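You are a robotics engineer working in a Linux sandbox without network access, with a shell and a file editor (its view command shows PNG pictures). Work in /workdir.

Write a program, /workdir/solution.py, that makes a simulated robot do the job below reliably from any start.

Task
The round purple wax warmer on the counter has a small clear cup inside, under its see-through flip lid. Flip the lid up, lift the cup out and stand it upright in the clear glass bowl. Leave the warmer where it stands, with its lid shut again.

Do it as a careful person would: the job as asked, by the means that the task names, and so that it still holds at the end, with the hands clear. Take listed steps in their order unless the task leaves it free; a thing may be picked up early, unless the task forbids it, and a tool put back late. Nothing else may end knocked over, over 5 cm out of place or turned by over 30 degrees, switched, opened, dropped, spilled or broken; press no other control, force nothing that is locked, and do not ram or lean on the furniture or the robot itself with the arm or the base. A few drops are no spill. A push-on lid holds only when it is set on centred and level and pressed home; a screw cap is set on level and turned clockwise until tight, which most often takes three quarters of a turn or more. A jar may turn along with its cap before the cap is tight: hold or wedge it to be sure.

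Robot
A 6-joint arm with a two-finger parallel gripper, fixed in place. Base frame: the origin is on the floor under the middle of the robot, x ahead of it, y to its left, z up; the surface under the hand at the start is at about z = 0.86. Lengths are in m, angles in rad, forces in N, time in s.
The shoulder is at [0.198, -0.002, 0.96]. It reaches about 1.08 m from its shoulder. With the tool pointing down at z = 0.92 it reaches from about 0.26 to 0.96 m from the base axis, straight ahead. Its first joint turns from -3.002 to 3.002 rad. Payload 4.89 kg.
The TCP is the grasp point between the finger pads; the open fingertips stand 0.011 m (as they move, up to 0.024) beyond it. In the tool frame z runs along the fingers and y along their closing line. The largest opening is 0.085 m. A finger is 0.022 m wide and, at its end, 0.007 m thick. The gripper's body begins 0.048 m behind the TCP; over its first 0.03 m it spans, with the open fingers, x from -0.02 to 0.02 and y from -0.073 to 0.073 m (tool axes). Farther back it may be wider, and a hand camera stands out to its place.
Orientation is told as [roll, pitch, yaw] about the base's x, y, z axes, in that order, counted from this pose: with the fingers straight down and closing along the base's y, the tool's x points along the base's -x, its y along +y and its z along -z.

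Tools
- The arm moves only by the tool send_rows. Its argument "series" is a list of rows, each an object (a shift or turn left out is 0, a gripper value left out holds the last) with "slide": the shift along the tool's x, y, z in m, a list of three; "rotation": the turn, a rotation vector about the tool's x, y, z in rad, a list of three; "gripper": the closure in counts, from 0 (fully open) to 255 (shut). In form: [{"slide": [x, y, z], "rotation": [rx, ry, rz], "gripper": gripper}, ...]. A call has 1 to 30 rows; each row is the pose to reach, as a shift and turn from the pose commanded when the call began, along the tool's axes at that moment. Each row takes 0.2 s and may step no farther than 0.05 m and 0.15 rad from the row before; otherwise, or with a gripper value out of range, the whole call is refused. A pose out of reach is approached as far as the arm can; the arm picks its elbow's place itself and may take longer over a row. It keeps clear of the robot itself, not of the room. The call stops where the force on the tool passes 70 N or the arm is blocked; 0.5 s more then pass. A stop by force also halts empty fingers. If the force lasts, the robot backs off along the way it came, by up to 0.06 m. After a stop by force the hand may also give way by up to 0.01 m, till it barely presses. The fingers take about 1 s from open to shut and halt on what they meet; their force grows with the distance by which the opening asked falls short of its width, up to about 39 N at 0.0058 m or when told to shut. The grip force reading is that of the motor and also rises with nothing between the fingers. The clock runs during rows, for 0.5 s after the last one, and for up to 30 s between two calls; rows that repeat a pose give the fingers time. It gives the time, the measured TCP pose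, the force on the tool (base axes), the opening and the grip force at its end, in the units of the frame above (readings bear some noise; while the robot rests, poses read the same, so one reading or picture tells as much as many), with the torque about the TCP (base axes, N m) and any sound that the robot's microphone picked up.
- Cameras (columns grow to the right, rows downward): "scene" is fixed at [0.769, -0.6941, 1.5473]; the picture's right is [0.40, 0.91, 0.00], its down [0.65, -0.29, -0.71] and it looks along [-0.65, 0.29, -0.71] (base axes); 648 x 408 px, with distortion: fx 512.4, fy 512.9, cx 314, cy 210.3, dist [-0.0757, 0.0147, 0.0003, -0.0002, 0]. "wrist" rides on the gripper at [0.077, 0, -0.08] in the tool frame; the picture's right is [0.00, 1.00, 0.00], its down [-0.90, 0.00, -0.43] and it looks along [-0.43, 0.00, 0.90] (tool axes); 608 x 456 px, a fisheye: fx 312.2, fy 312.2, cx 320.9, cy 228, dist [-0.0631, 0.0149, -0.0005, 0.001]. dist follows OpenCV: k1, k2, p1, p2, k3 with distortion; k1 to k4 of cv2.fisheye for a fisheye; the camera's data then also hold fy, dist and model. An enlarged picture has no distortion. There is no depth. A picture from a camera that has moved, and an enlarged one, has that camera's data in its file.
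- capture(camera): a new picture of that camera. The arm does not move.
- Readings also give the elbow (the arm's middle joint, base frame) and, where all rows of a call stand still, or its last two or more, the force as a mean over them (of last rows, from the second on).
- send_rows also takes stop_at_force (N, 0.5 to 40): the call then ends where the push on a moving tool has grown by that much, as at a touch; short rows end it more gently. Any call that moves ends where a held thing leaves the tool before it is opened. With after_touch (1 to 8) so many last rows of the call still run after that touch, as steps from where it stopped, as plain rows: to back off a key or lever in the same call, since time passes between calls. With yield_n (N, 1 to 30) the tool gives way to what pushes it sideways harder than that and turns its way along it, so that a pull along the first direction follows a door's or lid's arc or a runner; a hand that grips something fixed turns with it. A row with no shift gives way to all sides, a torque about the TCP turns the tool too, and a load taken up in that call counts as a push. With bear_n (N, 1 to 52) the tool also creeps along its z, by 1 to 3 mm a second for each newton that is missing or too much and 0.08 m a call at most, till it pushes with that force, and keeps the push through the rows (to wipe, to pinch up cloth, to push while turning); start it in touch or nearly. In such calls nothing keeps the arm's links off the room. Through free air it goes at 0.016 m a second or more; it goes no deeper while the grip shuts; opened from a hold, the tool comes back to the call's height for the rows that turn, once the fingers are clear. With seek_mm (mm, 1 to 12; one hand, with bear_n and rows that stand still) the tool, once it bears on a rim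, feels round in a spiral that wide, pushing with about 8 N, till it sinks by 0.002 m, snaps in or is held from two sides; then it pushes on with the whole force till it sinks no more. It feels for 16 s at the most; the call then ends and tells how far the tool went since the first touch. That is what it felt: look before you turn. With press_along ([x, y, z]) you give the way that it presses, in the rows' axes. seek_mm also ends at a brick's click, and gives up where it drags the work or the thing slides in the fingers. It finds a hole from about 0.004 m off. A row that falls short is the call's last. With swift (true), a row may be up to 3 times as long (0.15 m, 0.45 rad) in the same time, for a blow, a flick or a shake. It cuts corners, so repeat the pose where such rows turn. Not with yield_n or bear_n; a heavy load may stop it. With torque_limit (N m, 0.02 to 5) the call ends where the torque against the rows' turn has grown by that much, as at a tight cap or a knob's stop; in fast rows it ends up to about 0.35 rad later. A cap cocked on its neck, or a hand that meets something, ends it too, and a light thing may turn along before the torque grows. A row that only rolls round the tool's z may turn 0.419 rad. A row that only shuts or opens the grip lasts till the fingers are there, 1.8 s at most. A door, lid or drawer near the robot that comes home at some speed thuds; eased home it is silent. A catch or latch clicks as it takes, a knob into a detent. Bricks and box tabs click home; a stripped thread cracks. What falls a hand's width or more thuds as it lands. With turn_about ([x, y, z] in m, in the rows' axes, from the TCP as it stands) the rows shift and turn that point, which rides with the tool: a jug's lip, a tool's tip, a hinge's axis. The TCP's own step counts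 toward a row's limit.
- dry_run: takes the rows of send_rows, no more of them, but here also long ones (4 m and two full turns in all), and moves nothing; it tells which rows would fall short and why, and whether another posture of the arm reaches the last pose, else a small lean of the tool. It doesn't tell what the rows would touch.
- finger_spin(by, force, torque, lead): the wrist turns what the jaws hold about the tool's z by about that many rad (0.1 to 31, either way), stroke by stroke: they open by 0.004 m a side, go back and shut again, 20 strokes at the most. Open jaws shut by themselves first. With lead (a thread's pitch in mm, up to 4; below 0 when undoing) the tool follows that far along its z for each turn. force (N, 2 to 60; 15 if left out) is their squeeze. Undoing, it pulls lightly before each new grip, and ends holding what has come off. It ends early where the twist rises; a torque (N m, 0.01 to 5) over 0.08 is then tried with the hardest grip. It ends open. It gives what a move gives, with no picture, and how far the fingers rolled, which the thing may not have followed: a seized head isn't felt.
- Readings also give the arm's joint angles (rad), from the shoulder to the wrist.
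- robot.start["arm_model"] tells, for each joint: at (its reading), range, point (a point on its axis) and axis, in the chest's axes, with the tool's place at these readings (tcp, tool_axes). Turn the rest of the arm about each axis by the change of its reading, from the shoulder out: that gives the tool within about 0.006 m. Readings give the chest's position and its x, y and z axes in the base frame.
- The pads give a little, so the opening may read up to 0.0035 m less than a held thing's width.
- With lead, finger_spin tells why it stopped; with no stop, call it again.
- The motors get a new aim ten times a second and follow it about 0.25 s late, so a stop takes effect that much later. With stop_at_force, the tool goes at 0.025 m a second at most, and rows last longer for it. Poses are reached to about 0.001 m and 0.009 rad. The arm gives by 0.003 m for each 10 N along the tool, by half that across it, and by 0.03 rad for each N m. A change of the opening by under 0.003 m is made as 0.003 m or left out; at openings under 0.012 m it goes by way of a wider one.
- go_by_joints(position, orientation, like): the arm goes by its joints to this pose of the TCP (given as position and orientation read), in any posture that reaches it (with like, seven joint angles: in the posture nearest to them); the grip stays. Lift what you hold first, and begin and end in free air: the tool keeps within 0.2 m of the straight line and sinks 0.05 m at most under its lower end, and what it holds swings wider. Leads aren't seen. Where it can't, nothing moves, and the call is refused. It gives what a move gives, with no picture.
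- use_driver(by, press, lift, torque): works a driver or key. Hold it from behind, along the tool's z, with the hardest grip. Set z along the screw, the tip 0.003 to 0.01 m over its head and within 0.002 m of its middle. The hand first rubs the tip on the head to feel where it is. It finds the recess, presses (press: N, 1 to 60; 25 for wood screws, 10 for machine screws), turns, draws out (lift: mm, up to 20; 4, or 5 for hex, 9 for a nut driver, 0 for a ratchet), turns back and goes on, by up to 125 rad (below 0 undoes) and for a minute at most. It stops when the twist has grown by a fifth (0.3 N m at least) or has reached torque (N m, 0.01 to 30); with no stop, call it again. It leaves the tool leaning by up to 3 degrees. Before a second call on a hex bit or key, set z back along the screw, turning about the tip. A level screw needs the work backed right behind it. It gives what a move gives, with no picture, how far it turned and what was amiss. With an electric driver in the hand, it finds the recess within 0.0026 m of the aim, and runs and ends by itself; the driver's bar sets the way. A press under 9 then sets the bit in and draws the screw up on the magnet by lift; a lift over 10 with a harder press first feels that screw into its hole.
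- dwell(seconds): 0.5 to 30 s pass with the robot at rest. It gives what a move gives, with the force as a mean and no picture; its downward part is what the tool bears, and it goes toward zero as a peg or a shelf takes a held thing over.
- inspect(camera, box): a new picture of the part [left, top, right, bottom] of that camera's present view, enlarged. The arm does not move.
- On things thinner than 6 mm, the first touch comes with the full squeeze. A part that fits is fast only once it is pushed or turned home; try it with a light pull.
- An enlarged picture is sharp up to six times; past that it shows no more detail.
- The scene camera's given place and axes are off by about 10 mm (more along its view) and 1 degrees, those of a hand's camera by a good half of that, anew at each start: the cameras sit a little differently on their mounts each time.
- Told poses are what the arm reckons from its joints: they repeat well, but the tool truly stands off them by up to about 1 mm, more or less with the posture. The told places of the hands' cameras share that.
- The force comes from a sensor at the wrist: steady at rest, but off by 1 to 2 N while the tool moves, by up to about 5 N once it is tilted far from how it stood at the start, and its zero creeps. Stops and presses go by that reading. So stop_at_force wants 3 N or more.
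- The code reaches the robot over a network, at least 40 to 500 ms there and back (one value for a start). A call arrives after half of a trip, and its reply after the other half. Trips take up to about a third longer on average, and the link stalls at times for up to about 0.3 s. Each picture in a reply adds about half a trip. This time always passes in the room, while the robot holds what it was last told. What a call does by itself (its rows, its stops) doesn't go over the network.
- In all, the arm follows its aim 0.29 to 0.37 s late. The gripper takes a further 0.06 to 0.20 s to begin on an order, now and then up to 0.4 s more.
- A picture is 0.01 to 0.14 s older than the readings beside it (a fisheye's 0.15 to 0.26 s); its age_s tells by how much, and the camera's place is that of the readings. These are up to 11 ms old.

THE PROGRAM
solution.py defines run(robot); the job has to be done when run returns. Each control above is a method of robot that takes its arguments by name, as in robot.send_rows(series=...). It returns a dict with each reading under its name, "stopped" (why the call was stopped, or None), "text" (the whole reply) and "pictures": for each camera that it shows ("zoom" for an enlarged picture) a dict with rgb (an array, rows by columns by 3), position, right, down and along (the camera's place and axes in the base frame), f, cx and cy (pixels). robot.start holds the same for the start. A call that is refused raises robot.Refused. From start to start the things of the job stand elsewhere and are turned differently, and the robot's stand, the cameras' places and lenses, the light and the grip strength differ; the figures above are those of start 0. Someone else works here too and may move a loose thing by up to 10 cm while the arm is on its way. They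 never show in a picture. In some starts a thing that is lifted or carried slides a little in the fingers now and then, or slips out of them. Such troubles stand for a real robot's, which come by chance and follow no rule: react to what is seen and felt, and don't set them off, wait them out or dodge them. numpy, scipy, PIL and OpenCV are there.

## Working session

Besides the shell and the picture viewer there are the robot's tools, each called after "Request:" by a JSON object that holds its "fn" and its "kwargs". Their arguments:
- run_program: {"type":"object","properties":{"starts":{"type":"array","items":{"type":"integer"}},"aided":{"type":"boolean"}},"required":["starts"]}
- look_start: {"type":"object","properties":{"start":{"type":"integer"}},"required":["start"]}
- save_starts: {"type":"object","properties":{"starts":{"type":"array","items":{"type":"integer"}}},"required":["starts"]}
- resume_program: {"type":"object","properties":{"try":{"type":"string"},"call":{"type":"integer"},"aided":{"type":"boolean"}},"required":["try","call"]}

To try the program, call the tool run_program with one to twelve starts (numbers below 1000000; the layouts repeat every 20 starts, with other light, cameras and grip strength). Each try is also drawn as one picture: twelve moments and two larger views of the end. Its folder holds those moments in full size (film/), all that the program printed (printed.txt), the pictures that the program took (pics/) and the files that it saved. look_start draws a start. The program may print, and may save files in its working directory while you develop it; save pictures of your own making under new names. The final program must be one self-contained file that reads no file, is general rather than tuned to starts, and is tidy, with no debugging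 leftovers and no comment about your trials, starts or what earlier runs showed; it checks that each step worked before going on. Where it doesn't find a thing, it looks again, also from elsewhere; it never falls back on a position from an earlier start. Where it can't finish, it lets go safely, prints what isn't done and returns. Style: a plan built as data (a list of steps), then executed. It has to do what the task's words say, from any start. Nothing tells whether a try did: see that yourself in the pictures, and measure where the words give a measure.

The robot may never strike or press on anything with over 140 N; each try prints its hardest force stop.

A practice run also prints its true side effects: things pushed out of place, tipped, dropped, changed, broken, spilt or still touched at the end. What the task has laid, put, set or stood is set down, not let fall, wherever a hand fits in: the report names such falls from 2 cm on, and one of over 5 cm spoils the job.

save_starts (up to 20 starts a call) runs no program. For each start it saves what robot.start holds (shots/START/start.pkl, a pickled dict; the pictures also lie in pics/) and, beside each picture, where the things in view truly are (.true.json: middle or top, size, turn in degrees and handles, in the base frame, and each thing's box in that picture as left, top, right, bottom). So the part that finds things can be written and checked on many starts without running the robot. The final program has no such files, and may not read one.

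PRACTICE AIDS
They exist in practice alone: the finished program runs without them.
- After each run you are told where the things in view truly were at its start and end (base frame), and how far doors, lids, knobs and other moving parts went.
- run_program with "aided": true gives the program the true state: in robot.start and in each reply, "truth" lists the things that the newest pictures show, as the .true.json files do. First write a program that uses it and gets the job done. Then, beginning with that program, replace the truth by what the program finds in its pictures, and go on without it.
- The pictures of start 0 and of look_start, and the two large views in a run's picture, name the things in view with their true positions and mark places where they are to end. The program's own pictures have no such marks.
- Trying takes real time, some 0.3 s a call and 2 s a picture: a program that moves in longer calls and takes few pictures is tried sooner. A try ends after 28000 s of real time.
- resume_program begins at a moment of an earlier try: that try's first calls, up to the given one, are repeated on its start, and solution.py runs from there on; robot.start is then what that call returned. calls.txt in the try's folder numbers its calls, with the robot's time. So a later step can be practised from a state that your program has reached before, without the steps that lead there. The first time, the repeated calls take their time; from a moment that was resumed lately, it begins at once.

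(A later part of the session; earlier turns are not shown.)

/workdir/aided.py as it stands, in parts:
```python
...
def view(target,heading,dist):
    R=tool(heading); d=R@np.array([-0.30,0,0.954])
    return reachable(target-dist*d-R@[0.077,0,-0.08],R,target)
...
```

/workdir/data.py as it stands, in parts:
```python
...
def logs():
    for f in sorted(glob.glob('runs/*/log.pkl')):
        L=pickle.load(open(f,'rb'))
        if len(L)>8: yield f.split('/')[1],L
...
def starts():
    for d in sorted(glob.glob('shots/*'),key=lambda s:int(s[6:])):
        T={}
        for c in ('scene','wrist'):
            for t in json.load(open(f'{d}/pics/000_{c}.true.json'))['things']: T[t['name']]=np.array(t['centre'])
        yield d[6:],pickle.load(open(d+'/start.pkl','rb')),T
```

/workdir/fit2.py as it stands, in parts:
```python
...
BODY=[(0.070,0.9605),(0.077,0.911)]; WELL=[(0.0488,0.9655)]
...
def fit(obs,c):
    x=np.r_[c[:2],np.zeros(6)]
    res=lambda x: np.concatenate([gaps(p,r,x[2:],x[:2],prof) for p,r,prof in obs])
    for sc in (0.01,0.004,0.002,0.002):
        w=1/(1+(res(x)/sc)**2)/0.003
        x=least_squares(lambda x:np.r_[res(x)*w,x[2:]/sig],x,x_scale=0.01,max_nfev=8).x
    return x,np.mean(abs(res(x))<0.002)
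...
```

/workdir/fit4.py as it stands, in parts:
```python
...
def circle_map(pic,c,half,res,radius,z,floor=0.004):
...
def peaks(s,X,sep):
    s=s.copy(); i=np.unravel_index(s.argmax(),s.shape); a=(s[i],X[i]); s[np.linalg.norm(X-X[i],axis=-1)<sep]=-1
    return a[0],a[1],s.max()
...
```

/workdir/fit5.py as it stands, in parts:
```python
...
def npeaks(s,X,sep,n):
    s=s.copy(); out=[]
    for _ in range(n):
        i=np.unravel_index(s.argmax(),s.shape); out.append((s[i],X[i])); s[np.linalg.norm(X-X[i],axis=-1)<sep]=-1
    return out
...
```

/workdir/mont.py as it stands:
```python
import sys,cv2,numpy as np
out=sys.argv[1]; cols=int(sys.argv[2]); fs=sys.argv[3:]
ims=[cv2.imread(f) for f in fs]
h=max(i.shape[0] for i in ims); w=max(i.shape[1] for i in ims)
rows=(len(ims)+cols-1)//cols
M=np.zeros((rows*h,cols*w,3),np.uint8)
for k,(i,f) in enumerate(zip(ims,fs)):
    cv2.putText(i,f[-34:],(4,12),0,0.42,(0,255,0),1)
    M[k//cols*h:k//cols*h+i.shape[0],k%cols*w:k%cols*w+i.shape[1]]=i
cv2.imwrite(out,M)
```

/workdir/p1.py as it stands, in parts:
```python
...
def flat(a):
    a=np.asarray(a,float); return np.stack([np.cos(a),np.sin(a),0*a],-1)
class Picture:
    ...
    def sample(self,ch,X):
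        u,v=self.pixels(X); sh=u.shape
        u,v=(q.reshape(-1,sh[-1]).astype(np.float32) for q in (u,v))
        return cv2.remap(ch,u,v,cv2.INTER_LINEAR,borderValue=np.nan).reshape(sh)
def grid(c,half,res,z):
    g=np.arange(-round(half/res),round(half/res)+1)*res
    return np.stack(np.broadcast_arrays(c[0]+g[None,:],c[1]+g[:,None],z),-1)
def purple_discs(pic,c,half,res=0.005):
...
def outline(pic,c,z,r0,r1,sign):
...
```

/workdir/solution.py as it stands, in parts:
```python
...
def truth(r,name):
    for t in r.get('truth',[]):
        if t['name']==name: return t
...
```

```bash
cd /workdir && cat > fit6.py <<'E'
exec(open('fit2.py').read().split('for n,L in logs')[0])
np.set_printoptions(linewidth=200,suppress=True)
for n,L in logs():
    V=[e for e in L if e['tag']=='warmer']; C=tr(V[0],'dose cup'); obs=[]
    for e in V:
        p=Picture(e['pic']); s,c=purple_discs(p,C,0.15)[0]
        obs.append((p,outline(p,c,0.955,0.055,0.095,-1),BODY))
    x,q=fit(obs,c)
    for p,_,_ in obs: p.mount=x[2:]
    a=np.radians(np.arange(360.)); X=np.r_[x[:2],0.973]+flat(a)[:,None]*np.linspace(0.0745,0.0775,4)[:,None]
    vs=np.array([p.sample(p.purple,X).mean(1) for p,_,_ in obs]); v=vs.min(0)
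    w=np.clip((v-0.04)/0.04,0,1); z=(w*np.exp(1j*a)).sum()
    D={e['tag']:Picture(e['pic'],x[2:]) for e in L}
    W=np.r_[x[:2],0.968]+flat(a[::6])[:,None]*np.linspace(0.0,0.04,10)[:,None]
    print(n,'tab %.1f w%.1f tot %.1f'%(np.degrees(np.angle(z)),abs(z),w.sum()),'lid purple',[round(float(np.median(D[t].sample(D[t].purple,W))),3) for t in('warmer','open','well','shut')],
      'ring',round(float(np.median(D['well'].sample(D['well'].purple,np.r_[x[:2],0.965]+flat(a)[:,None]*np.linspace(0.053,0.065,4)[:,None]))),3))
print(vs[:,70:112:2].round(2))
E
python fit6.py; python mont.py m.png 2 shots/10/pics/000_scene.png shots/9/pics/000_scene.png shots/10/pics/000_wrist.png shots/9/pics/000_wrist.png
```

```text
008_start0 tab 89.0 w18.9 tot 19.0 lid purple [0.224, 0.016, 0.011, 0.225] ring 0.21
008_start3 tab 89.6 w19.1 tot 19.1 lid purple [0.123, -0.022, -0.025, 0.124] ring 0.157
009_start1 tab 90.5 w19.9 tot 20.0 lid purple [0.164, 0.001, 0.001, 0.09] ring 0.2
009_start2 tab 89.7 w20.2 tot 20.3 lid purple [0.18, 0.033, 0.033, 0.11] ring 0.237
009_start4 tab 89.5 w19.9 tot 20.0 lid purple [0.182, -0.03, -0.033, 0.192] ring 0.178
009_start5 tab 89.6 w20.2 tot 20.3 lid purple [0.181, 0.018, 0.015, 0.12] ring 0.207
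009_start6 tab 90.0 w20.9 tot 21.0 lid purple [0.192, -0.012, -0.013, 0.195] ring 0.185
009_start7 tab 82.7 w3.4 tot 3.4 lid purple [0.17, -0.021, -0.022, 0.18] ring 0.154
009_start8 tab 89.7 w19.5 tot 19.6 lid purple [0.242, 0.029, 0.03, 0.246] ring 0.224
[[-0.26 -0.26 -0.27 -0.26 -0.18  0.06  0.23  0.23  0.24  0.22  0.22  0.23  0.22  0.23  0.23  0.2   0.03  0.02  0.02  0.03  0.03]
 [ 0.01  0.01  0.01  0.01  0.08  0.2   0.18  0.17  0.17  0.17  0.16  0.16  0.16  0.16  0.16 -0.03 -0.19 -0.2  -0.21 -0.24 -0.25]
 [ 0.03  0.03  0.02  0.03  0.03  0.18  0.23  0.23  0.23  0.24  0.22  0.22  0.23  0.22  0.23  0.17  0.04  0.03  0.04  0.04  0.03]]
```

View /workdir/m.png

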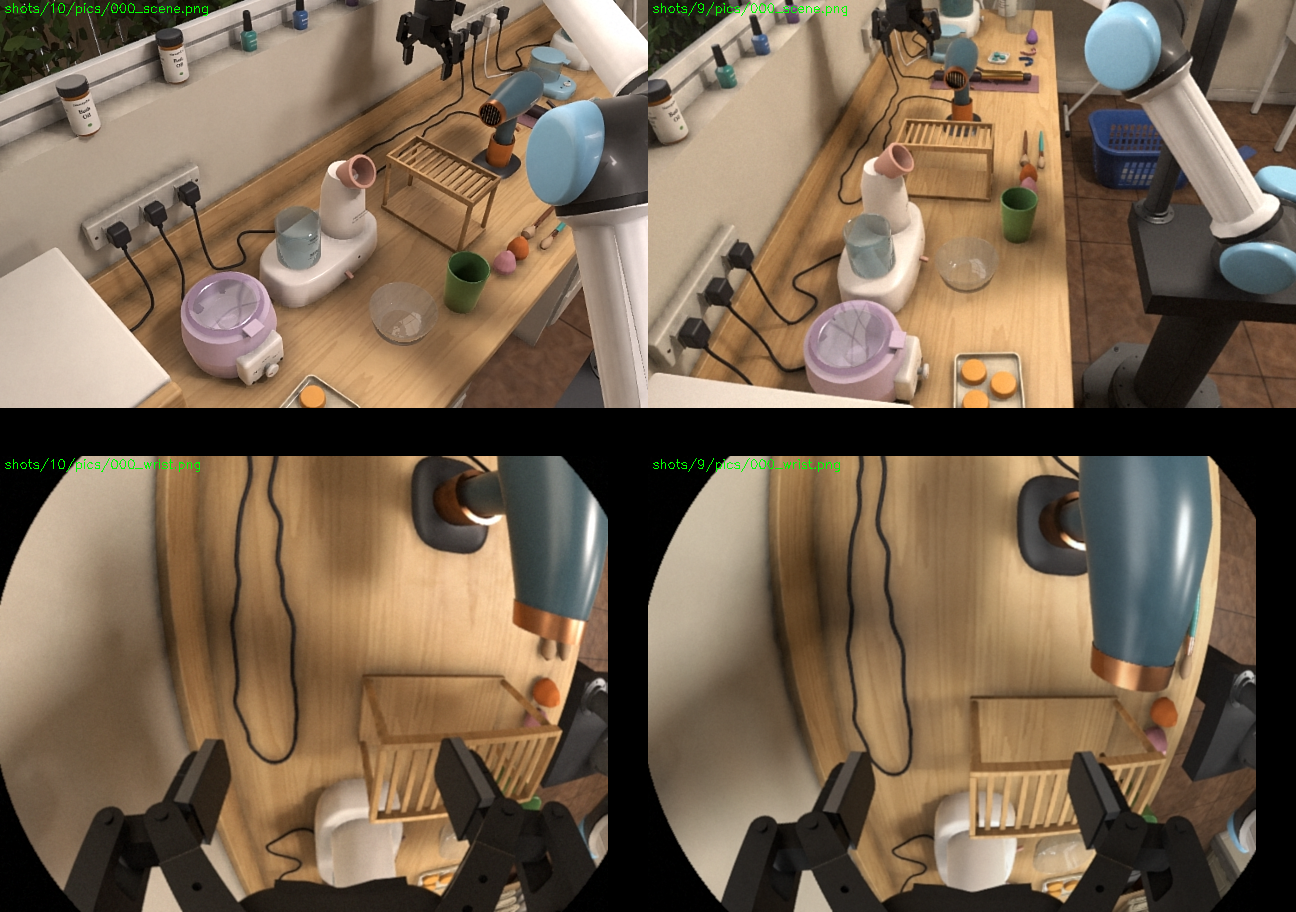

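```bash
cd /workdir && cat > fit7.py <<'E'
exec(open('fit5.py').read().split("if __name__")[0])
np.set_printoptions(linewidth=200,suppress=True)
def discs(pic,c,half,res):
    X=grid(c,half,res,0.96)
    v=np.nan_to_num(np.clip(pic.sample(pic.purple,X)/0.08,0,1)*np.clip((pic.sample(pic.light,X)-np.median(pic.light)+0.4)/0.4,0,1))
    r=np.linalg.norm(grid((0,0),0.12,res,0),axis=-1)
    a=r<0.072; b=(r>0.09)&(r<0.12)
    s=cv2.filter2D(v.astype(np.float32),-1,(a/a.sum()-0.7*b/b.sum()).astype(np.float32),borderType=cv2.BORDER_CONSTANT)
    return npeaks(s,X,0.15,2)
ref=None; o=[]
for n,s,T in starts():
    d=discs(Picture(s['pictures']['scene']),(0,0),1.05,0.008)
    o.append('%s:%.2f/%.2f(%.0f)'%(n,d[0][0],d[1][0],np.linalg.norm((d[0][1]-T['dose cup'])[:2])*1000))
    m=(np.round(s['chest position'],2).tolist(),np.round(s['arm_model']['point'][0],2).tolist())
    if m!=ref: print(n,m); ref=m
print(*o)
for n,L in logs():
    V=[e for e in L if e['tag']=='warmer']; C=tr(V[0],'dose cup'); obs=[]
    for e in V:
        p=Picture(e['pic']); s,c=discs(p,C,0.15,0.005)[0]
        obs.append((p,outline(p,c,0.955,0.055,0.095,-1),BODY))
    x,q=fit(obs,c)
    for p,_,_ in obs: p.mount=x[2:]
    a=np.radians(np.arange(360.)); X=np.r_[x[:2],0.973]+flat(a)[:,None]*np.linspace(0.0735,0.077,4)[:,None]
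    w=np.mean([np.clip((p.sample(p.purple,X).mean(1)-0.04)/0.04,0,1) for p,_,_ in obs],0)
    off=abs((np.arange(360)[:,None]-np.arange(360)+180)%360-180)
    sc=(off<=10)@w/21-((off>10)&(off<=20))@w/20
    D={e['tag']:e for e in L}; P=lambda t:Picture(D[t]['pic'],x[2:])
    sv=discs(Picture(D['survey']['pic']),C,0.2,0.005)[0]
    M={}
    for t in('open','well','above'):
        A,_,X=circle_map(P(t),x,0.026,0.0006,0.0232,0.954); b,_,_=circle_map(P(t),x,0.026,0.0006,0.016,0.916); M[t]=0.6*A+0.4*b
    fm=lambda r,T:'%.2f/%.2f(%.1f)'%(r[0],r[2],np.linalg.norm((r[1]-T)[:2])*1000)
    A,_,X2=circle_map(P('lifted'),x,0.026,0.0006,0.0232,0.954); b,_,_=circle_map(P('lifted'),x,0.026,0.0006,0.016,0.916)
    print(n,'survey %.2f(%.0f)'%(sv[0],np.linalg.norm((sv[1]-C)[:2])*1000),'tab',sc.argmax(),round(sc.max(),2),'cup',fm(peaks((M['well']+M['above'])/2,X,0.005),C),fm(peaks(sum(M.values())/3,X,0.005),C),'empty',fm(peaks(0.6*A+0.4*b,X2,0.005),C))
E
python fit7.py
```

```text
Traceback (most recent call last):
  File "/workdir/fit7.py", line 1, in <module>
    exec(open('fit5.py').read().split("if __name__")[0])
    ~~~~^^^^^^^^^^^^^^^^^^^^^^^^^^^^^^^^^^^^^^^^^^^^^^^^
  File "<string>", line 1
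    exec(open('fit4.py').read().split("
                                      ^
SyntaxError: unterminated string literal (detected at line 1)
```

```bash
cd /workdir && sed -i '1s/.*/from fit4 import */' fit5.py && sed -i '1s/.*/from fit5 import */' fit7.py && python fit7.py
```

```text
0 ([-0.0, -0.0, 0.96], [0.06, 0.0, 0.0])
0:0.94/0.25(7) 1:0.98/0.19(6) 2:0.96/0.09(14) 3:0.94/0.32(6) 4:0.93/0.50(9) 5:0.96/0.08(8) 6:0.99/0.04(25) 7:0.95/0.26(14) 8:0.99/0.22(11) 9:0.97/0.19(16) 10:0.90/0.25(32) 11:0.96/0.22(4) 12:0.82/0.35(39) 13:0.82/0.41(23) 14:0.83/0.28(8) 15:0.97/0.19(16) 16:0.62/0.16(15) 17:0.98/0.16(21) 18:0.89/0.19(21) 19:0.97/0.19(17) 20:0.94/0.27(13) 21:0.98/0.28(19) 22:0.88/0.16(28) 23:0.83/0.43(15) 24:0.88/0.24(22) 25:0.92/0.31(13) 26:0.97/0.48(16) 27:0.98/0.08(9) 28:0.88/0.16(18) 29:0.98/0.10(14) 30:1.00/0.39(6) 31:0.95/0.46(16) 32:0.95/0.23(4) 33:0.75/0.26(10) 34:0.94/0.29(19) 35:0.86/0.19(14) 36:0.93/0.21(6) 37:0.99/0.11(8) 38:0.87/0.32(13) 39:0.96/0.03(15)
008_start0 survey 0.84(18) tab 89 0.91 cup 0.76/0.45(2.4) 0.77/0.50(2.4) empty 0.35/0.32(27.7)
008_start3 survey 0.83(7) tab 90 0.92 cup 0.76/0.37(0.9) 0.77/0.41(0.6) empty 0.41/0.39(20.5)
009_start1 survey 0.75(35) tab 90 0.93 cup 0.54/0.33(1.8) 0.48/0.32(1.8) empty 0.41/0.37(25.7)
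009_start2 survey 0.81(18) tab 90 0.88 cup 0.45/0.33(0.3) 0.43/0.30(0.3) empty 0.45/0.42(25.2)
009_start4 survey 0.81(11) tab 90 0.94 cup 0.49/0.27(1.4) 0.54/0.32(2.0) empty 0.40/0.39(22.2)
009_start5 survey 0.76(25) tab 90 0.94 cup 0.56/0.36(1.6) 0.49/0.33(1.6) empty 0.45/0.41(25.0)
009_start6 survey 0.69(25) tab 90 0.97 cup 0.66/0.40(1.9) 0.70/0.41(2.4) empty 0.45/0.41(19.6)
009_start7 survey 0.78(32) tab 90 0.7 cup 0.78/0.40(1.3) 0.79/0.43(1.3) empty 0.38/0.36(25.3)
009_start8 survey 0.71(18) tab 90 0.91 cup 0.69/0.38(1.0) 0.70/0.40(1.3) empty 0.36/0.35(26.6)
```

```bash
cd /workdir && cat > main.py <<'E'
"""Move the small clear cup from the purple wax warmer into the glass bowl."""
from collections import Counter, namedtuple

import cv2
import numpy as np
from scipy.optimize import least_squares
from scipy.spatial.transform import Rotation

UP = np.array([0.0, 0.0, 1.0])

# The things: radii, and heights in the base frame (m).
COUNTER = 0.86
WARMER_TOP = 0.965
WARMER_OUTLINE = [(0.070, 0.9605), (0.077, 0.911)]   # circles that bound its silhouette
WELL_OUTLINE = [(0.0488, 0.9655)]
WELL_FLOOR = 0.914
HINGE_BACK, HINGE_HEIGHT = 0.066, 0.967
TAB_REACH, TAB_THICKNESS = 0.145, 0.006              # the lid's tab, from the hinge
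CUP_RIM, CUP_BASE, CUP_HEIGHT = 0.0232, 0.016, 0.040
BOWL_RIM, BOWL_TOP, BOWL_FLOOR = 0.057, 0.911, 0.865

# The robot.
SHOULDER = np.array([0.06, 0.0, 0.96])
MAX_STRETCH = 0.808
CAMERA = np.array([0.077, 0.0, -0.08])               # tool frame
SIGHT = np.array([-0.30, 0.0, 0.954])                # line of sight clear of the fingers
TOE = np.array([-0.011, 0.0, 0.024])                 # the two edges of the shut fingertips
HEEL = np.array([0.011, 0.0, 0.024])
FINGERS_DOWN = np.diag([-1.0, 1.0, -1.0])
OPEN, ROUND_CUP, SQUEEZE, SHUT = 0, 87, (110, 120, 130), 255
HELD_OPENING = 0.0445
TRAVEL_HEIGHT, SURVEY_HEIGHT, CARRY_HEIGHT = 1.23, 1.15, 1.025

Pose = namedtuple("Pose", "p R")
Step = namedtuple("Step", "name act check retry_from", defaults=(None, None))


class Setback(Exception):
    """Something that a step needs, or should have brought about, is not so."""


def require(condition, complaint):
    if not condition:
        raise Setback(complaint)


# ---------------------------------------------------------------- geometry

def flat(angle):
    """Level unit vector(s) with this heading."""
    angle = np.asarray(angle, float)
    return np.stack([np.cos(angle), np.sin(angle), 0 * angle], -1)


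def around(count):
    return flat(np.linspace(0, 2 * np.pi, count, endpoint=False))


def at(point, z):
    return np.array([point[0], point[1], z])


def apart(a, b):
    return np.hypot(a[0] - b[0], a[1] - b[1])


def bearing(a, b):
    return np.arctan2(b[1] - a[1], b[0] - a[0])


def turn(rotvec):
    return Rotation.from_rotvec(rotvec).as_matrix()


def tool(heading, lean=0.0):
    """Tool axes with the camera's side toward `heading` and the wrist leaning that way."""
    return turn(UP * (heading - np.pi)) @ FINGERS_DOWN @ turn([0, -lean, 0])


def stretch(pose):
    """Distance from the shoulder to the first wrist joint."""
    wrist = pose.p - 0.242 * pose.R[:, 2] - SHOULDER
    out = flat(np.arctan2(wrist[1], wrist[0]) - np.arcsin(0.127 / np.hypot(*wrist[:2])))
    link = np.cross(pose.R[:, 2], np.cross(UP, out))
    wrist = wrist - 0.1 * link / np.linalg.norm(link)
    return np.hypot(wrist @ out, wrist[2])


def leaned(pose, pivot):
    """The pose, tilted about `pivot` toward the robot as far as the arm's reach requires."""
    axis = np.cross(flat(bearing(SHOULDER, pose.p)), UP)
    for angle in np.arange(0, 0.8, 0.02):
        tilt = turn(axis * angle)
        tilted = Pose(pivot + tilt @ (pose.p - pivot), tilt @ pose.R)
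        if stretch(tilted) < MAX_STRETCH:
            break
    return tilted


def aloft(point, R):
    """The highest pose over `point` that is within reach, up to the travel height."""
    for z in np.arange(TRAVEL_HEIGHT, SURVEY_HEIGHT - 0.03, -0.005):
        pose = Pose(at(point, z), R)
        if stretch(pose) < MAX_STRETCH:
            return pose
    return leaned(pose, pose.p)


def viewpoint(target, heading, distance):
    R = tool(heading)
    return leaned(Pose(target - R @ (distance * SIGHT + CAMERA), R), target)


# -------------------------------------------------------------- perception

class Picture:
    """A picture that can be sampled at points of the room."""

    def __init__(self, data, mount=np.zeros(6)):
        self.data = data
        self.mount = mount                           # the camera's shift and turn on its mount
        rgb = cv2.GaussianBlur(data["rgb"].astype(np.float32), (0, 0), 0.8)
        r, g, b = cv2.split(np.log(rgb + 6))
        self.light = (r + g + b) / 3
        self.grey = b - r                            # clear things take the warmth out of the wood
        self.purple = np.minimum(r + b - 2 * g, b - r + 0.4)

    def camera(self, mount):
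        axes = np.column_stack([self.data[key] for key in ("right", "down", "along")])
        return Pose(self.data["position"] + axes @ mount[:3], axes @ turn(mount[3:]))

    def sample(self, channel, points):
        """The channel's values at these points; NaN where they are out of view."""
        data, camera = self.data, self.camera(self.mount)
        x, y, z = np.moveaxis((points - camera.p) @ camera.R, -1, 0)
        r = np.hypot(x, y) + 1e-9
        angle, k = np.arctan2(r, z), data["dist"]
        if data["model"] == "fisheye":
            limit, s = 1.05, angle
            s = s * np.polyval([k[3], k[2], k[1], k[0], 1], s * s)
        else:
            limit, s = 0.9, np.tan(np.minimum(angle, 0.9))
            s = s * np.polyval([k[4], k[1], k[0], 1], s * s)
        u = np.where(angle < limit, data["cx"] + data["f"] * s * x / r, -9)
        v = data["cy"] + data["fy"] * s * y / r
        u, v = (w.reshape(-1, r.shape[-1]).astype(np.float32) for w in (u, v))
        return cv2.remap(channel, u, v, cv2.INTER_LINEAR, borderValue=np.nan).reshape(r.shape)


def grid(centre, cells, pitch, z):
    line = np.arange(-cells, cells + 1) * pitch
    return np.stack(np.broadcast_arrays(centre[0] + line[None], centre[1] + line[:, None], z), -1)


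def rings(centre, radii, count):
    return centre + around(count)[:, None] * np.asarray(radii)[:, None]


def correlate(values, kernel):
    return cv2.filter2D(values.astype(np.float32), -1, kernel.astype(np.float32),
                        borderType=cv2.BORDER_REPLICATE)


def slope(profiles, width):
    """Size of the step at each place along the rows."""
    k = np.arange(-3 * width, 3 * width + 1)
    kernel = k * np.exp(-0.5 * (k / width) ** 2)
    return correlate(profiles, kernel[None] / kernel.clip(0).sum())


def peaks(score, places, spacing, count):
    """The best (score, place) pairs, at least `spacing` apart."""
    score, found = score.copy(), []
    for _ in range(count):
        index = np.unravel_index(score.argmax(), score.shape)
        found.append((float(score[index]), places[index]))
        score[np.linalg.norm(places - places[index], axis=-1) < spacing] = -1
    return found


def purple_discs(picture, near, reach):
    """Places of light purple patches of the warmer's size, the best first."""
    pitch = 0.006
    places = grid(near, round(reach / pitch), pitch, WARMER_TOP - 0.005)
    lit = (picture.sample(picture.light, places) - np.median(picture.light)) / 0.4 + 1
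    purple = np.nan_to_num((picture.sample(picture.purple, places) / 0.08).clip(0, 1) * lit.clip(0, 1))
    r = np.linalg.norm(grid((0, 0), 20, pitch, 0), axis=-1)
    disc, surround = r < 0.072, (r > 0.09) & (r < 0.12)
    score = correlate(purple, disc / disc.sum() - 0.7 * surround / surround.sum())
    return [place for value, place in peaks(score, places, 0.15, 3) if value > 0.35]


def purple_edge(picture, centre, inner, outer, sign):
    """Camera rays to where the purple begins (+1) or ends (-1), going out from `centre`."""
    points = rings(centre, np.arange(inner, outer, 0.0004), 90)
    purple = picture.sample(picture.purple, points).clip(-0.15, 0.25)
    step = sign * slope(np.nan_to_num(purple), 3)
    clear = (step.max(1) > 0.05) & ~np.isnan(purple).any(1)
    require(clear.sum() > 30, "the warmer shows no clear outline")
    camera = picture.camera(picture.mount)
    return (points[np.arange(90), step.argmax(1)][clear] - camera.p) @ camera.R


def fit_axis(edges, centre, mount, slack):
    """Fit the warmer's axis and the camera's mount to (picture, rays, circles) outlines.

    Returns both, and the share of the worst outline that agrees with them.
    """
    def gaps(x):
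        for picture, rays, circles in edges:
            camera = picture.camera(x[2:])
            way = rays @ camera.R.T
            yield np.max([radius - np.linalg.norm(
                camera.p[:2] + way[:, :2] * (z - camera.p[2]) / way[:, 2:] - x[:2], axis=1)
                for radius, z in circles], 0)

    def misfit(x, weights):
        return np.r_[np.concatenate(list(gaps(x))) * weights, (x[2:] - mount) / spread]

    spread = slack * np.array([1, 1, 1, 2, 2, 2])
    x = np.r_[centre[:2], mount]
    for scale in (0.01, 0.004, 0.002, 0.002):
        weights = 1 / (1 + (np.concatenate(list(gaps(x))) / scale) ** 2) / 0.003
        x = least_squares(misfit, x, x_scale=0.01, max_nfev=8, args=(weights,)).x
    return at(x, WARMER_TOP), x[2:], min(np.mean(abs(gap) < 0.002) for gap in gaps(x))


def tab_heading(pictures, centre):
    """Heading of the shut lid's tab from the warmer's axis, or None."""
    points = rings(at(centre, HINGE_HEIGHT + TAB_THICKNESS), np.linspace(0.0735, 0.077, 4), 360)
    purple = np.mean([(np.nan_to_num(p.sample(p.purple, points)).mean(1) / 0.04 - 1).clip(0, 1)
                      for p in pictures], 0)
    off = abs((np.arange(360)[:, None] - np.arange(360) + 180) % 360 - 180)
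    score = (off <= 10) @ purple / 21 - ((off > 10) & (off <= 20)) @ purple / 20
    return np.radians(score.argmax()) if score.max() > 0.4 else None


def well_cover(picture, centre):
    """How purple the well is beside the warmer's top: about 1 under the lid, 0 when open."""
    well, top = (np.nanmedian(picture.sample(picture.purple, rings(centre, radii, 60)))
                 for radii in (np.linspace(0.005, 0.04, 8), np.linspace(0.053, 0.065, 4)))
    return well / max(top, 0.1)


def circle_scores(picture, near, reach, pitch, radius, z):
    """How well the edges follow a level circle about each place, and how much greyer it is inside."""
    margin = int(radius / pitch) + 4
    places = grid(near, round(reach / pitch) + margin, pitch, z)
    offsets = grid((0, 0), margin, pitch, 0)
    angle = np.arctan2(offsets[..., 1], offsets[..., 0])
    ring = np.exp(-((np.linalg.norm(offsets, axis=-1) - radius) / pitch) ** 2)
    inside = slice(margin, -margin)

    def smooth(values):
        return cv2.GaussianBlur(values.astype(np.float32), (0, 0), 0.8)

    def along_ring(real, imaginary, harmonic):
        total = (correlate(real, ring * np.cos(harmonic * angle))
                 + correlate(imaginary, ring * np.sin(harmonic * angle)))
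        return total[inside, inside] / ring.sum()

    def gradient(channel):
        dy, dx = np.gradient(smooth(picture.sample(channel, places)))
        return np.nan_to_num(dx + 1j * dy)

    light, grey = gradient(picture.light), gradient(picture.grey)
    tensor = light ** 2 + grey ** 2
    energy = smooth(abs(light) ** 2 + abs(grey) ** 2) + 0.004 ** 2
    greyer = -grey / np.hypot(abs(grey), 0.008)
    return (along_ring(smooth(tensor.real) / energy, smooth(tensor.imag) / energy, 2),
            along_ring(greyer.real, greyer.imag, 1), places[inside, inside])


def bowl_rim(picture, centre):
    """Share of the strongest edges round `centre` that lie on one circle, and its middle."""
    radii = BOWL_RIM + np.linspace(-0.011, 0.011, 61)
    points = rings(centre, radii, 360)
    step = sum(slope(picture.sample(channel, points).reshape(60, 6, -1).mean(1), 2.5)[:, 6:-6] ** 2
               for channel in (picture.light, picture.grey))
    seen = ~np.isnan(step).any(1)
    excess = radii[6:-6][np.nan_to_num(step).argmax(1)] - BOWL_RIM
    model = np.c_[around(360).reshape(60, 6, 3).mean(1)[:, :2], np.ones(60)]
    x = np.zeros(3)
    for scale in (0.003, 0.002, 0.001, 0.001):
        weights = seen / (1 + ((excess - model @ x) / scale) ** 2)
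        x = np.linalg.lstsq(np.r_[model * weights[:, None], np.diag([0.3, 0.3, 1])],
                            np.r_[excess * weights, 0, 0, 0], rcond=None)[0]
    return np.mean(seen & (abs(excess - model @ x) < 0.001)), centre + at(x, 0)


def bowl_in(picture, near, reach=0.3):
    """The middle of the bowl's rim, or None."""
    edges, greyer, places = circle_scores(picture, near, reach, 0.0015, BOWL_RIM, BOWL_TOP)
    share, centre = max((bowl_rim(picture, place) for _, place in peaks(edges + greyer, places, 0.02, 6)),
                        key=lambda found: found[0])
    return centre if share > 0.55 else None


def upright_cup(pictures, near, reach):
    """(score, foot) of the best match for a cup that stands at the height of `near`."""
    score = 0
    for picture in pictures:
        rim, _, places = circle_scores(picture, near, reach, 0.0006, CUP_RIM, near[2] + CUP_HEIGHT)
        base, _, _ = circle_scores(picture, near, reach, 0.0006, CUP_BASE, near[2] + 0.002)
        score = score + (0.6 * rim + 0.4 * base) / len(pictures)
    value, place = peaks(score, places, 0.005, 1)[0]
    return value, at(place, near[2])


# ------------------------------------------------------------------ motion

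class Arm:
    """Moves the tool through poses given in the base frame."""

    def __init__(self, robot):
        self.robot = robot
        self.state = robot.start

    @property
    def pose(self):
        R = Rotation.from_euler("xyz", self.state["orientation"]).as_matrix() @ FINGERS_DOWN
        return Pose(np.array(self.state["position"], float), R)

    @property
    def holds_cup(self):
        return HELD_OPENING < self.state["opening"] < 2 * CUP_RIM + 0.004

    def shifted(self, shift):
        return Pose(self.pose.p + shift, self.pose.R)

    def rows(self, poses):
        p, R = self.pose
        return [{"slide": (R.T @ (pose.p - p)).tolist(),
                 "rotation": Rotation.from_matrix(R.T @ pose.R).as_rotvec().tolist()} for pose in poses]

    def move(self, *poses, grip=None, step=0.04, settle=0, touch=None):
        """Go through the poses. With `touch` (N), end at a contact and tell whether there was one."""
        track = [self.pose]
        for goal in poses:
            p, R = track[-1]
            rotvec = Rotation.from_matrix(R.T @ goal.R).as_rotvec()
            count = int(max(np.linalg.norm(goal.p - p) / step, np.linalg.norm(rotvec) / 0.12)) + 1
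            track += [Pose(p + (goal.p - p) * s, R @ turn(rotvec * s)) for s in np.arange(1, count + 1) / count]
        track = track[1:] + track[-1:] * settle
        options = {"stop_at_force": touch} if touch else {}
        for first in range(0, len(track), 30):
            part = track[first:first + 30]
            rows = self.rows(part)
            if grip is not None:
                rows[0]["gripper"] = grip
            self.state = self.robot.send_rows(series=rows, **options)
            stopped = self.state["stopped"]
            if stopped and touch and "as was asked" in stopped:
                return True
            require(not stopped, stopped)
            require(np.linalg.norm(self.pose.p - part[-1].p) < 0.008, "the arm fell short of its aim")
        return False

    def grip(self, closure):
        self.state = self.robot.send_rows(series=[{"gripper": closure}])

    def travel(self, goal):
        """Go to a far pose over the tops of things, swerving outward where the elbow needs room."""
        p, R = self.pose
        heading = bearing(p, goal.p)
        outward = np.sign(np.cross(flat(heading), p - SHOULDER)[2])
        arrival = [aloft(goal.p, goal.R), goal]
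        swerves = [[]] + [[aloft(p + far * flat(heading + outward * angle), R) for far in np.arange(1, 6) * 0.07]
                          for angle in np.arange(1, 9) * 0.1]
        for swerve in swerves:
            route = [aloft(p, R)] + swerve + arrival
            if "fall short" not in self.robot.dry_run(series=self.rows(route))["text"]:
                self.move(*route, settle=2)
                return
        raise Setback("the arm has no free way to the place")


# --------------------------------------------------------------------- job

class Job:
    """The steps of the job, and what they have found out so far."""

    def __init__(self, robot):
        self.robot = robot
        self.arm = Arm(robot)
        self.mount = np.zeros(6)
        self.warmer = None                           # middle of its top
        self.facing = None                           # heading from the hinge to the tab
        self.bowl = None                             # middle of its rim
        self.cup = None                              # middle of its foot

    def look(self, *poses, grip=None):
        if poses:
            self.arm.move(*poses, grip=grip, settle=2)
        return Picture(self.robot.capture(camera="wrist")["pictures"]["wrist"], self.mount)

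    def survey_pose(self, place):
        heading = bearing(place, SHOULDER)
        return Pose(at(place + 0.22 * flat(heading), SURVEY_HEIGHT), tool(heading))

    def lid_point(self, degrees, reach, above=0.0):
        """A point `reach` from the hinge and `above` the lid's underside, with the lid at this angle."""
        c, s = np.cos(np.radians(degrees)), np.sin(np.radians(degrees))
        return (at(self.warmer, HINGE_HEIGHT) + flat(self.facing) * (c * reach - s * above - HINGE_BACK)
                + UP * (s * reach + c * above))

    def find_warmer(self):
        scene = Picture(self.robot.capture(camera="scene")["pictures"]["scene"])
        for place in purple_discs(scene, SHOULDER, 1.0):
            self.arm.travel(self.survey_pose(place))
            found = purple_discs(self.look(), place, 0.25)
            if found:
                self.warmer = at(found[0], WARMER_TOP)
                return
        raise Setback("the warmer is not in sight")

    def measure_warmer(self):
        """Views from three sides give the warmer's axis, its tab and the camera's true place."""
        centre, edges = at(self.warmer, WARMER_TOP - 0.01), []
        for side in (1.0, -1.4, -0.3):
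            picture = self.look(viewpoint(centre, bearing(centre, SHOULDER) + side, 0.2), grip=OPEN)
            found = purple_discs(picture, centre, 0.2)
            require(found, "the warmer is no longer in sight")
            centre = at(found[0], centre[2])
            edges.append((picture, purple_edge(picture, centre, 0.055, 0.095, -1), WARMER_OUTLINE))
        centre, mount, agreement = fit_axis(edges, centre, np.zeros(6), 0.004)
        require(agreement > 0.6, "the views of the warmer do not agree")
        self.warmer, self.mount = centre, mount
        self.facing = tab_heading([Picture(picture.data, mount) for picture, _, _ in edges], centre)
        require(self.facing is not None, "the lid's tab is not in sight")

    def find_bowl(self):
        first = self.survey_pose(self.warmer)
        sideways = np.cross(UP, flat(self.facing))
        for shift in (0.0, 0.12, -0.1, 0.24):
            pose = Pose(first.p + shift * sideways, tool(self.facing))
            self.bowl = bowl_in(self.look(pose), pose.p)
            if self.bowl is not None:
                return
        raise Setback("the glass bowl is not in sight")

    def open_lid(self):
        """Put the edge of the shut fingertips under the tab and follow the lid's arc."""
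        R = tool(self.facing, 0.9)

        def toe(*where):
            return Pose(self.lid_point(*where) - R @ TOE, R)

        self.arm.move(toe(0, TAB_REACH + 0.025, 0.06), toe(0, TAB_REACH + 0.025, 0.02), grip=SHUT)
        under = toe(0, TAB_REACH - 0.0055, -0.01)
        self.arm.move(toe(0, TAB_REACH + 0.015, -0.01), under, touch=4)
        require(np.linalg.norm(self.arm.pose.p - under.p) < 0.004, "the way under the tab is blocked")
        self.arm.move(*(toe(angle, TAB_REACH - 0.009) for angle in np.linspace(0, 102, 26)))
        self.arm.move(self.arm.shifted(-0.07 * R[:, 2]))

    def check_lid_open(self):
        picture = self.look(viewpoint(self.warmer, self.facing, 0.29), grip=OPEN)
        require(well_cover(picture, self.warmer) < 0.35, "the lid still covers the well")

    def find_cup(self):
        near = self.look(viewpoint(self.warmer, self.facing, 0.14))
        edges = [(near, purple_edge(near, self.warmer, 0.035, 0.062, 1), WELL_OUTLINE)]
        centre, _, agreement = fit_axis(edges, self.warmer, self.mount, 1e-5)
        require(agreement > 0.6, "the well's rim is not clear")
        above = self.look(Pose(at(centre, WARMER_TOP + 0.025), tool(self.facing)), grip=ROUND_CUP)
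        score, self.cup = upright_cup([near, above], at(centre, WELL_FLOOR), 0.012)
        require(score > 0.3, "the cup is not in sight")

    def take_cup(self):
        R = tool(self.facing)
        rim = self.cup + CUP_HEIGHT * UP
        self.arm.move(Pose(rim + 0.03 * UP, R), grip=ROUND_CUP, settle=1)
        self.arm.move(Pose(rim - 0.002 * UP, R), touch=4)
        require(self.arm.pose.p[2] < rim[2] + 0.005, "the fingers do not get round the cup")
        for closure in SQUEEZE:
            self.arm.grip(closure)
        self.check_cup_held()
        top = at(rim, CARRY_HEIGHT)
        self.arm.move(Pose(rim + 0.04 * UP, R), leaned(Pose(top, R), top), step=0.015)

    def check_cup_held(self):
        require(self.arm.holds_cup, "the cup is not in the fingers")

    def carry_cup(self):
        R = tool(self.facing)
        front = Pose(at(self.warmer + 0.14 * flat(self.facing), CARRY_HEIGHT), R)
        self.arm.move(front, Pose(at(self.bowl, CARRY_HEIGHT), R), step=0.025, settle=2)

    def set_cup_down(self):
        R = tool(self.facing)
        for height in (CARRY_HEIGHT, BOWL_TOP + CUP_HEIGHT + 0.025):
            for _ in range(4):
                self.arm.move(Pose(at(self.bowl, height), R), step=0.025, settle=2)
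                self.check_cup_held()
                bowl = bowl_in(self.look(), self.bowl, 0.2)
                require(bowl is not None, "the bowl is not where it was")
                self.bowl = bowl
                if apart(bowl, self.arm.pose.p) < 0.008:
                    break
        touched = self.arm.move(Pose(at(self.bowl, height - 0.01), R),
                                Pose(at(self.bowl, BOWL_FLOOR + CUP_HEIGHT - 0.01), R), touch=3)
        self.check_cup_held()
        require(touched and self.arm.pose.p[2] < BOWL_FLOOR + CUP_HEIGHT + 0.018, "the cup is not on the bowl's floor")
        self.arm.grip(95)
        self.arm.move(Pose(at(self.arm.pose.p, 0.97), R), step=0.015)

    def check_cup_in_bowl(self):
        picture = self.look(viewpoint(self.bowl - 0.011 * UP, self.facing, 0.17), grip=OPEN)
        bowl = bowl_in(picture, self.bowl, 0.15)
        require(bowl is not None, "the bowl is not where it was")
        self.bowl = bowl
        score, self.cup = upright_cup([picture], at(bowl, BOWL_FLOOR), 0.025)
        require(score > 0.42, "the cup does not stand in the bowl")

    def shut_lid(self):
        """Reach over the tab, draw the lid forward along its arc and ease it home."""
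        lean = 0.72
        R = tool(self.facing, lean)

        def heel(degrees, lift=0.0):
            edge = self.lid_point(degrees, TAB_REACH + 0.002, TAB_THICKNESS)
            if np.radians(degrees) + lean > np.pi / 2:
                point = edge + 0.012 * R[:, 2]
            else:
                point = self.lid_point(degrees, TAB_REACH - 0.01, TAB_THICKNESS)
            return Pose(point + lift * UP - R @ HEEL, R)

        self.arm.move(Pose(at(self.arm.pose.p, 1.1), tool(self.facing)),
                      Pose(self.warmer + 0.1 * flat(self.facing) + 0.185 * UP, R), heel(109, 0.02), grip=SHUT)
        require(not self.arm.move(heel(109), touch=4), "the way behind the lid is blocked")
        self.arm.move(*(heel(angle) for angle in np.linspace(105, 3, 27)))
        touched = self.arm.move(heel(-2.5), step=0.0008, touch=4)
        gap = self.arm.pose.p[2] - heel(0).p[2]
        self.arm.move(self.arm.shifted(0.04 * UP))
        require(touched and abs(gap) < 0.004, "the lid did not come home")

    def check_lid_shut(self):
        picture = self.look(viewpoint(self.warmer, self.facing, 0.29), grip=OPEN)
        require(well_cover(picture, self.warmer) > 0.35, "the lid does not cover the well")


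PLAN = [
    Step("find the warmer", Job.find_warmer),
    Step("measure the warmer", Job.measure_warmer),
    Step("find the bowl", Job.find_bowl),
    Step("flip the lid up", Job.open_lid, Job.check_lid_open),
    Step("find the cup", Job.find_cup),
    Step("lift the cup out", Job.take_cup, Job.check_cup_held),
    Step("carry the cup to the bowl", Job.carry_cup, Job.check_cup_held),
    Step("stand the cup in the bowl", Job.set_cup_down, Job.check_cup_in_bowl),
    Step("shut the lid", Job.shut_lid, Job.check_lid_shut),
]


def run(robot):
    job = Job(robot)
    for step in PLAN:
        try:
            step.act(job)
            if step.check:
                step.check(job)
        except (Setback, robot.Refused) as setback:
            print(f"Could not {step.name}: {setback}")
            return job
    print("Done.")
E
cat > tail.py <<'E'


# ===== development tail =====
import pickle as _pk, sys as _sys
_run = run
class _Spy:
    def __init__(s, r):
        s._r = r; s.start = r.start; s.Refused = r.Refused; s.log = []; s.last = r.start; s.seen = {}; s.n = 0; s.truth = {}; s.note(r.start, 'start')
    def note(s, r, who):
        if 'position' in r: s.last = r
        for t in r.get('truth') or []:
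            n = t['name']; c = np.array(t['centre']); s.truth[n] = t
            if n in ('glass blending bowl', 'wax warmer', 'tumbler', 'wax puck dish', 'facial steamer'):
                if n in s.seen and np.linalg.norm(c - s.seen[n]) > 0.0025: print(' MOVED', n, s.seen[n], c, 'call', s.n, who, s.last['position'])
                s.seen[n] = c
        if r.get('stopped') and 'as was asked' not in r['stopped']: print(' STOP', s.n, who, r['stopped'], s.last['position'], s.last['opening'], s.truth.get('dose cup'))
        for l in r.get('text', '').split('\n'):
            if l.startswith('heard') or l.startswith('out of reach'): print(' ', s.n, who, l[:150])
    def __getattr__(s, name):
        f = getattr(s._r, name)
        def call(**k):
            fr = _sys._getframe(1); who = []
            while fr:
                if isinstance(fr.f_locals.get('self'), Job): who.append(fr.f_code.co_name)
                fr = fr.f_back
            who = '/'.join(w for w in who[::-1] if w != 'look')
            r = f(**k); s.n += 1; s.note(r, who)
            if name == 'capture':
                s.log.append(dict(tag=who, pic=r['pictures'][k['camera']], p=np.array(s.last['position']), o=s.last['orientation'], opening=s.last['opening'], truth=r.get('truth'), call=s.n))
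            return r
        return call
def run(robot):
    spy = _Spy(robot); jobs = []
    init = Job.__init__
    def keep(self, r): init(self, r); jobs.append(self)
    Job.__init__ = keep
    try: _run(spy)
    finally:
        j = jobs[0]
        _pk.dump(spy.log, open('log.pkl', 'wb')); _pk.dump({k: v for k, v in vars(j).items() if k not in ('robot', 'arm')}, open('job.pkl', 'wb'))
        print('t', spy.last['clock'], 'warmer', None if j.warmer is None else j.warmer[:2].round(4), 'facing', j.facing and round(float(np.degrees(j.facing))))
E
cat > mk.sh <<'E'
#!/bin/sh
cat main.py tail.py > solution.py; python -c "import ast;ast.parse(open('solution.py').read())"
E
chmod +x mk.sh && ./mk.sh && python - <<'E'
from main import *
class R: start={}
j=Job(R); j.warmer=np.array([0.47,-0.77,0.965]); j.facing=np.pi/2
T=tool(j.facing,0.72); p=j.lid_point(109,0.147,0.006)+0.012*T[:,2]-T@HEEL
print([round(stretch(Pose(p+l*UP,T)),4) for l in (0,0.01,0.02,0.025)])
T=tool(j.facing,0.9); print(stretch(Pose(j.lid_point(102,0.136)-T@TOE,T)))
for d in (0.14,0.2,0.29): v=viewpoint(j.warmer,j.facing,d); print((v.p-j.warmer).round(3),np.degrees(np.arccos(-v.R[2,2])))
for s in (1.0,-1.4,-0.3): v=viewpoint(j.warmer-0.01*UP,bearing(j.warmer,SHOULDER)+s,0.2); print((v.p-j.warmer).round(3),np.degrees(np.arccos(-v.R[2,2])))
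E
```

```text
[np.float64(0.8007), np.float64(0.8042), np.float64(0.8079), np.float64(0.8097)]
0.7263418096198376
[-0.004 -0.028  0.057] 8.021409131831547
[-0.007 -0.003  0.112] 8.021409131831547
[-0.015  0.037  0.193] 9.167324722093099
[0.01  0.01  0.101] 6.875493541569879
[-0.018 -0.001  0.101] 5.729577951308201
[-0.004 -0.003  0.102] 8.021409131831547
```

Request:
{"fn": "run_program", "kwargs": {"starts": [3,10], "aided": true}}

```text
start 3: the program ran to its end; ended at 82 s after 45 calls; force stops 0; side effects: none; picture: runs/012_start3/film.png
truly, at the start (base frame, m): dose cup middle [0.47, -0.77, 0.934], turned 0.0 degrees; glass blending bowl middle [0.293, -0.519, 0.885], turned 157.0 degrees; wax warmer lid middle [0.47, -0.769, 0.973], turned to -0.0 degrees (shut 0.0, open 105.0); tumbler middle [0.13, -0.54, 0.908], turned 180.0 degrees; makeup sponge middle [0.01, -0.52, 0.882]; makeup sponge middle [-0.04, -0.52, 0.882]; brush drying rack middle [-0.01, -0.7, 0.932], turned 180.0 degrees; powder brush middle [-0.17, -0.53, 0.867], turned -90.0 degrees; foundation brush middle [-0.17, -0.49, 0.866], turned -90.0 degrees; facial steamer switch middle [0.24, -0.711, 0.886], turned to -0.0 degrees (shut 0.0, open 44.0); facial steamer middle [0.235, -0.79, 0.977], turned -180.0 degrees; hair dryer middle [-0.258, -0.7, 0.978], turned 180.0 degrees; hair dryer stand middle [-0.27, -0.7, 0.897], turned 180.0 degrees
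truly, at the end (base frame, m): dose cup middle [0.294, -0.519, 0.885], turned 1.0 degrees; glass blending bowl middle [0.293, -0.519, 0.885], turned 157.0 degrees; wax warmer lid middle [0.47, -0.769, 0.973], turned to -0.0 degrees (shut 0.0, open 105.0); wax warmer plug middle [0.46, -0.961, 1.03], turned -180.0 degrees; wax warmer middle [0.47, -0.764, 0.912], turned -180.0 degrees; facial steamer plug middle [0.39, -0.961, 1.03], turned -180.0 degrees; towel warmer plug middle [0.53, -0.961, 1.03], turned -180.0 degrees; wax warmer dial middle [0.47, -0.669, 0.888], turned to 0.0 degrees (shut 0.0, open 140.0); wax warmer cord middle [0.463, -0.922, 0.906]; wax puck middle [0.453, -0.595, 0.871], turned -173.0 degrees; wax puck middle [0.504, -0.587, 0.871], turned -173.0 degrees; bath oil jar middle [0.327, -1.031, 1.238], turned 174.0 degrees; wax puck dish middle [0.475, -0.57, 0.867], turned -173.0 degrees; facial steamer middle [0.235, -0.79, 0.977], turned -180.0 degrees; wax puck middle [0.469, -0.548, 0.871], turned -173.0 degrees; facial steamer switch middle [0.24, -0.711, 0.886], turned to -0.0 degrees (shut 0.0, open 44.0)
truly, parts that move: wax warmer lid turns from 0 (shut) to 105 (open) degrees: -0 at the start, -0 to 101.8 on the way, -0 at the end; facial steamer switch turns from 0 (shut) to 44 (open) degrees: -0 at the start, -0 to -0 on the way, -0 at the end; wax warmer dial turns from 0 (shut) to 140 (open) degrees: 0 at the start, 0 to 0 on the way, 0 at the end; top left counter drawer slides from 0 (shut) to 359 (open) mm: 0 at the start, 0 to 0 on the way, 0 at the end
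Done.
t 81.8 warmer [ 0.4699 -0.77  ] facing 90

start 10: the program ran to its end; ended at 86 s after 48 calls; force stops 0; side effects: none; picture: runs/012_start10/film.png
truly, at the start (base frame, m): dose cup middle [0.37, -0.67, 0.934], turned 0.0 degrees; glass blending bowl middle [0.147, -0.484, 0.885], turned 81.0 degrees; wax warmer lid middle [0.37, -0.669, 0.973], turned to -0.0 degrees (shut 0.0, open 105.0); nail polish bottle middle [-0.204, -0.926, 1.218], turned -179.0 degrees; hair dryer middle [-0.358, -0.6, 0.978], turned 180.0 degrees; hair dryer switch middle [-0.37, -0.573, 0.974], turned to -0.0 degrees (shut 0.0, open 44.0); hair dryer cord middle [-0.343, -0.785, 0.874]; nail polish bottle middle [-0.051, -0.922, 1.218], turned 179.0 degrees; brush drying rack middle [-0.11, -0.6, 0.932], turned 180.0 degrees; nail polish cap middle [-0.051, -0.922, 1.253], turned 179.0 degrees; hair dryer stand middle [-0.37, -0.6, 0.897], turned 180.0 degrees; nail polish bottle middle [0.075, -0.925, 1.218], turned 179.0 degrees; hair dryer plug middle [-0.57, -0.861, 1.03], turned -180.0 degrees; nail polish cap middle [0.075, -0.925, 1.253], turned 179.0 degrees; powder brush middle [-0.27, -0.43, 0.867], turned -90.0 degrees; facial steamer middle [0.135, -0.69, 0.977], turned -180.0 degrees
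truly, at the end (base frame, m): dose cup middle [0.148, -0.483, 0.885], turned 0.0 degrees; glass blending bowl middle [0.147, -0.484, 0.885], turned 81.0 degrees; wax warmer lid middle [0.37, -0.669, 0.973], turned to -0.0 degrees (shut 0.0, open 105.0); wax warmer plug middle [0.36, -0.861, 1.03], turned -180.0 degrees; towel warmer plug middle [0.43, -0.861, 1.03], turned -180.0 degrees; facial steamer plug middle [0.29, -0.861, 1.03], turned -180.0 degrees; bath oil jar middle [0.405, -0.905, 1.238], turned 177.0 degrees; wax warmer middle [0.37, -0.664, 0.912], turned -180.0 degrees; bath oil jar lid middle [0.405, -0.905, 1.273], turned 177.0 degrees; wax warmer dial middle [0.37, -0.569, 0.888], turned to 0.0 degrees (shut 0.0, open 140.0); wax warmer cord middle [0.363, -0.822, 0.906]; towel warmer cord middle [0.481, -0.825, 0.894]; wax puck middle [0.353, -0.495, 0.871], turned -173.0 degrees; wax puck middle [0.404, -0.487, 0.871], turned -173.0 degrees; facial steamer cord middle [0.231, -0.824, 0.887]; facial steamer middle [0.135, -0.69, 0.977], turned -180.0 degrees
truly, parts that move: wax warmer lid turns from 0 (shut) to 105 (open) degrees: -0 at the start, -0 to 101.8 on the way, -0 at the end; hair dryer switch turns from 0 (shut) to 44 (open) degrees: -0 at the start, -0 to -0 on the way, -0 at the end; wax warmer dial turns from 0 (shut) to 140 (open) degrees: 0 at the start, 0 to 0 on the way, 0 at the end; facial steamer switch turns from 0 (shut) to 44 (open) degrees: -0 at the start, -0 to -0 on the way, -0 at the end; top left counter drawer slides from 0 (shut) to 359 (open) mm: 0 at the start, 0 to 0 on the way, 0 at the end
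Done.
t 86.1 warmer [ 0.3705 -0.6694] facing 90
```

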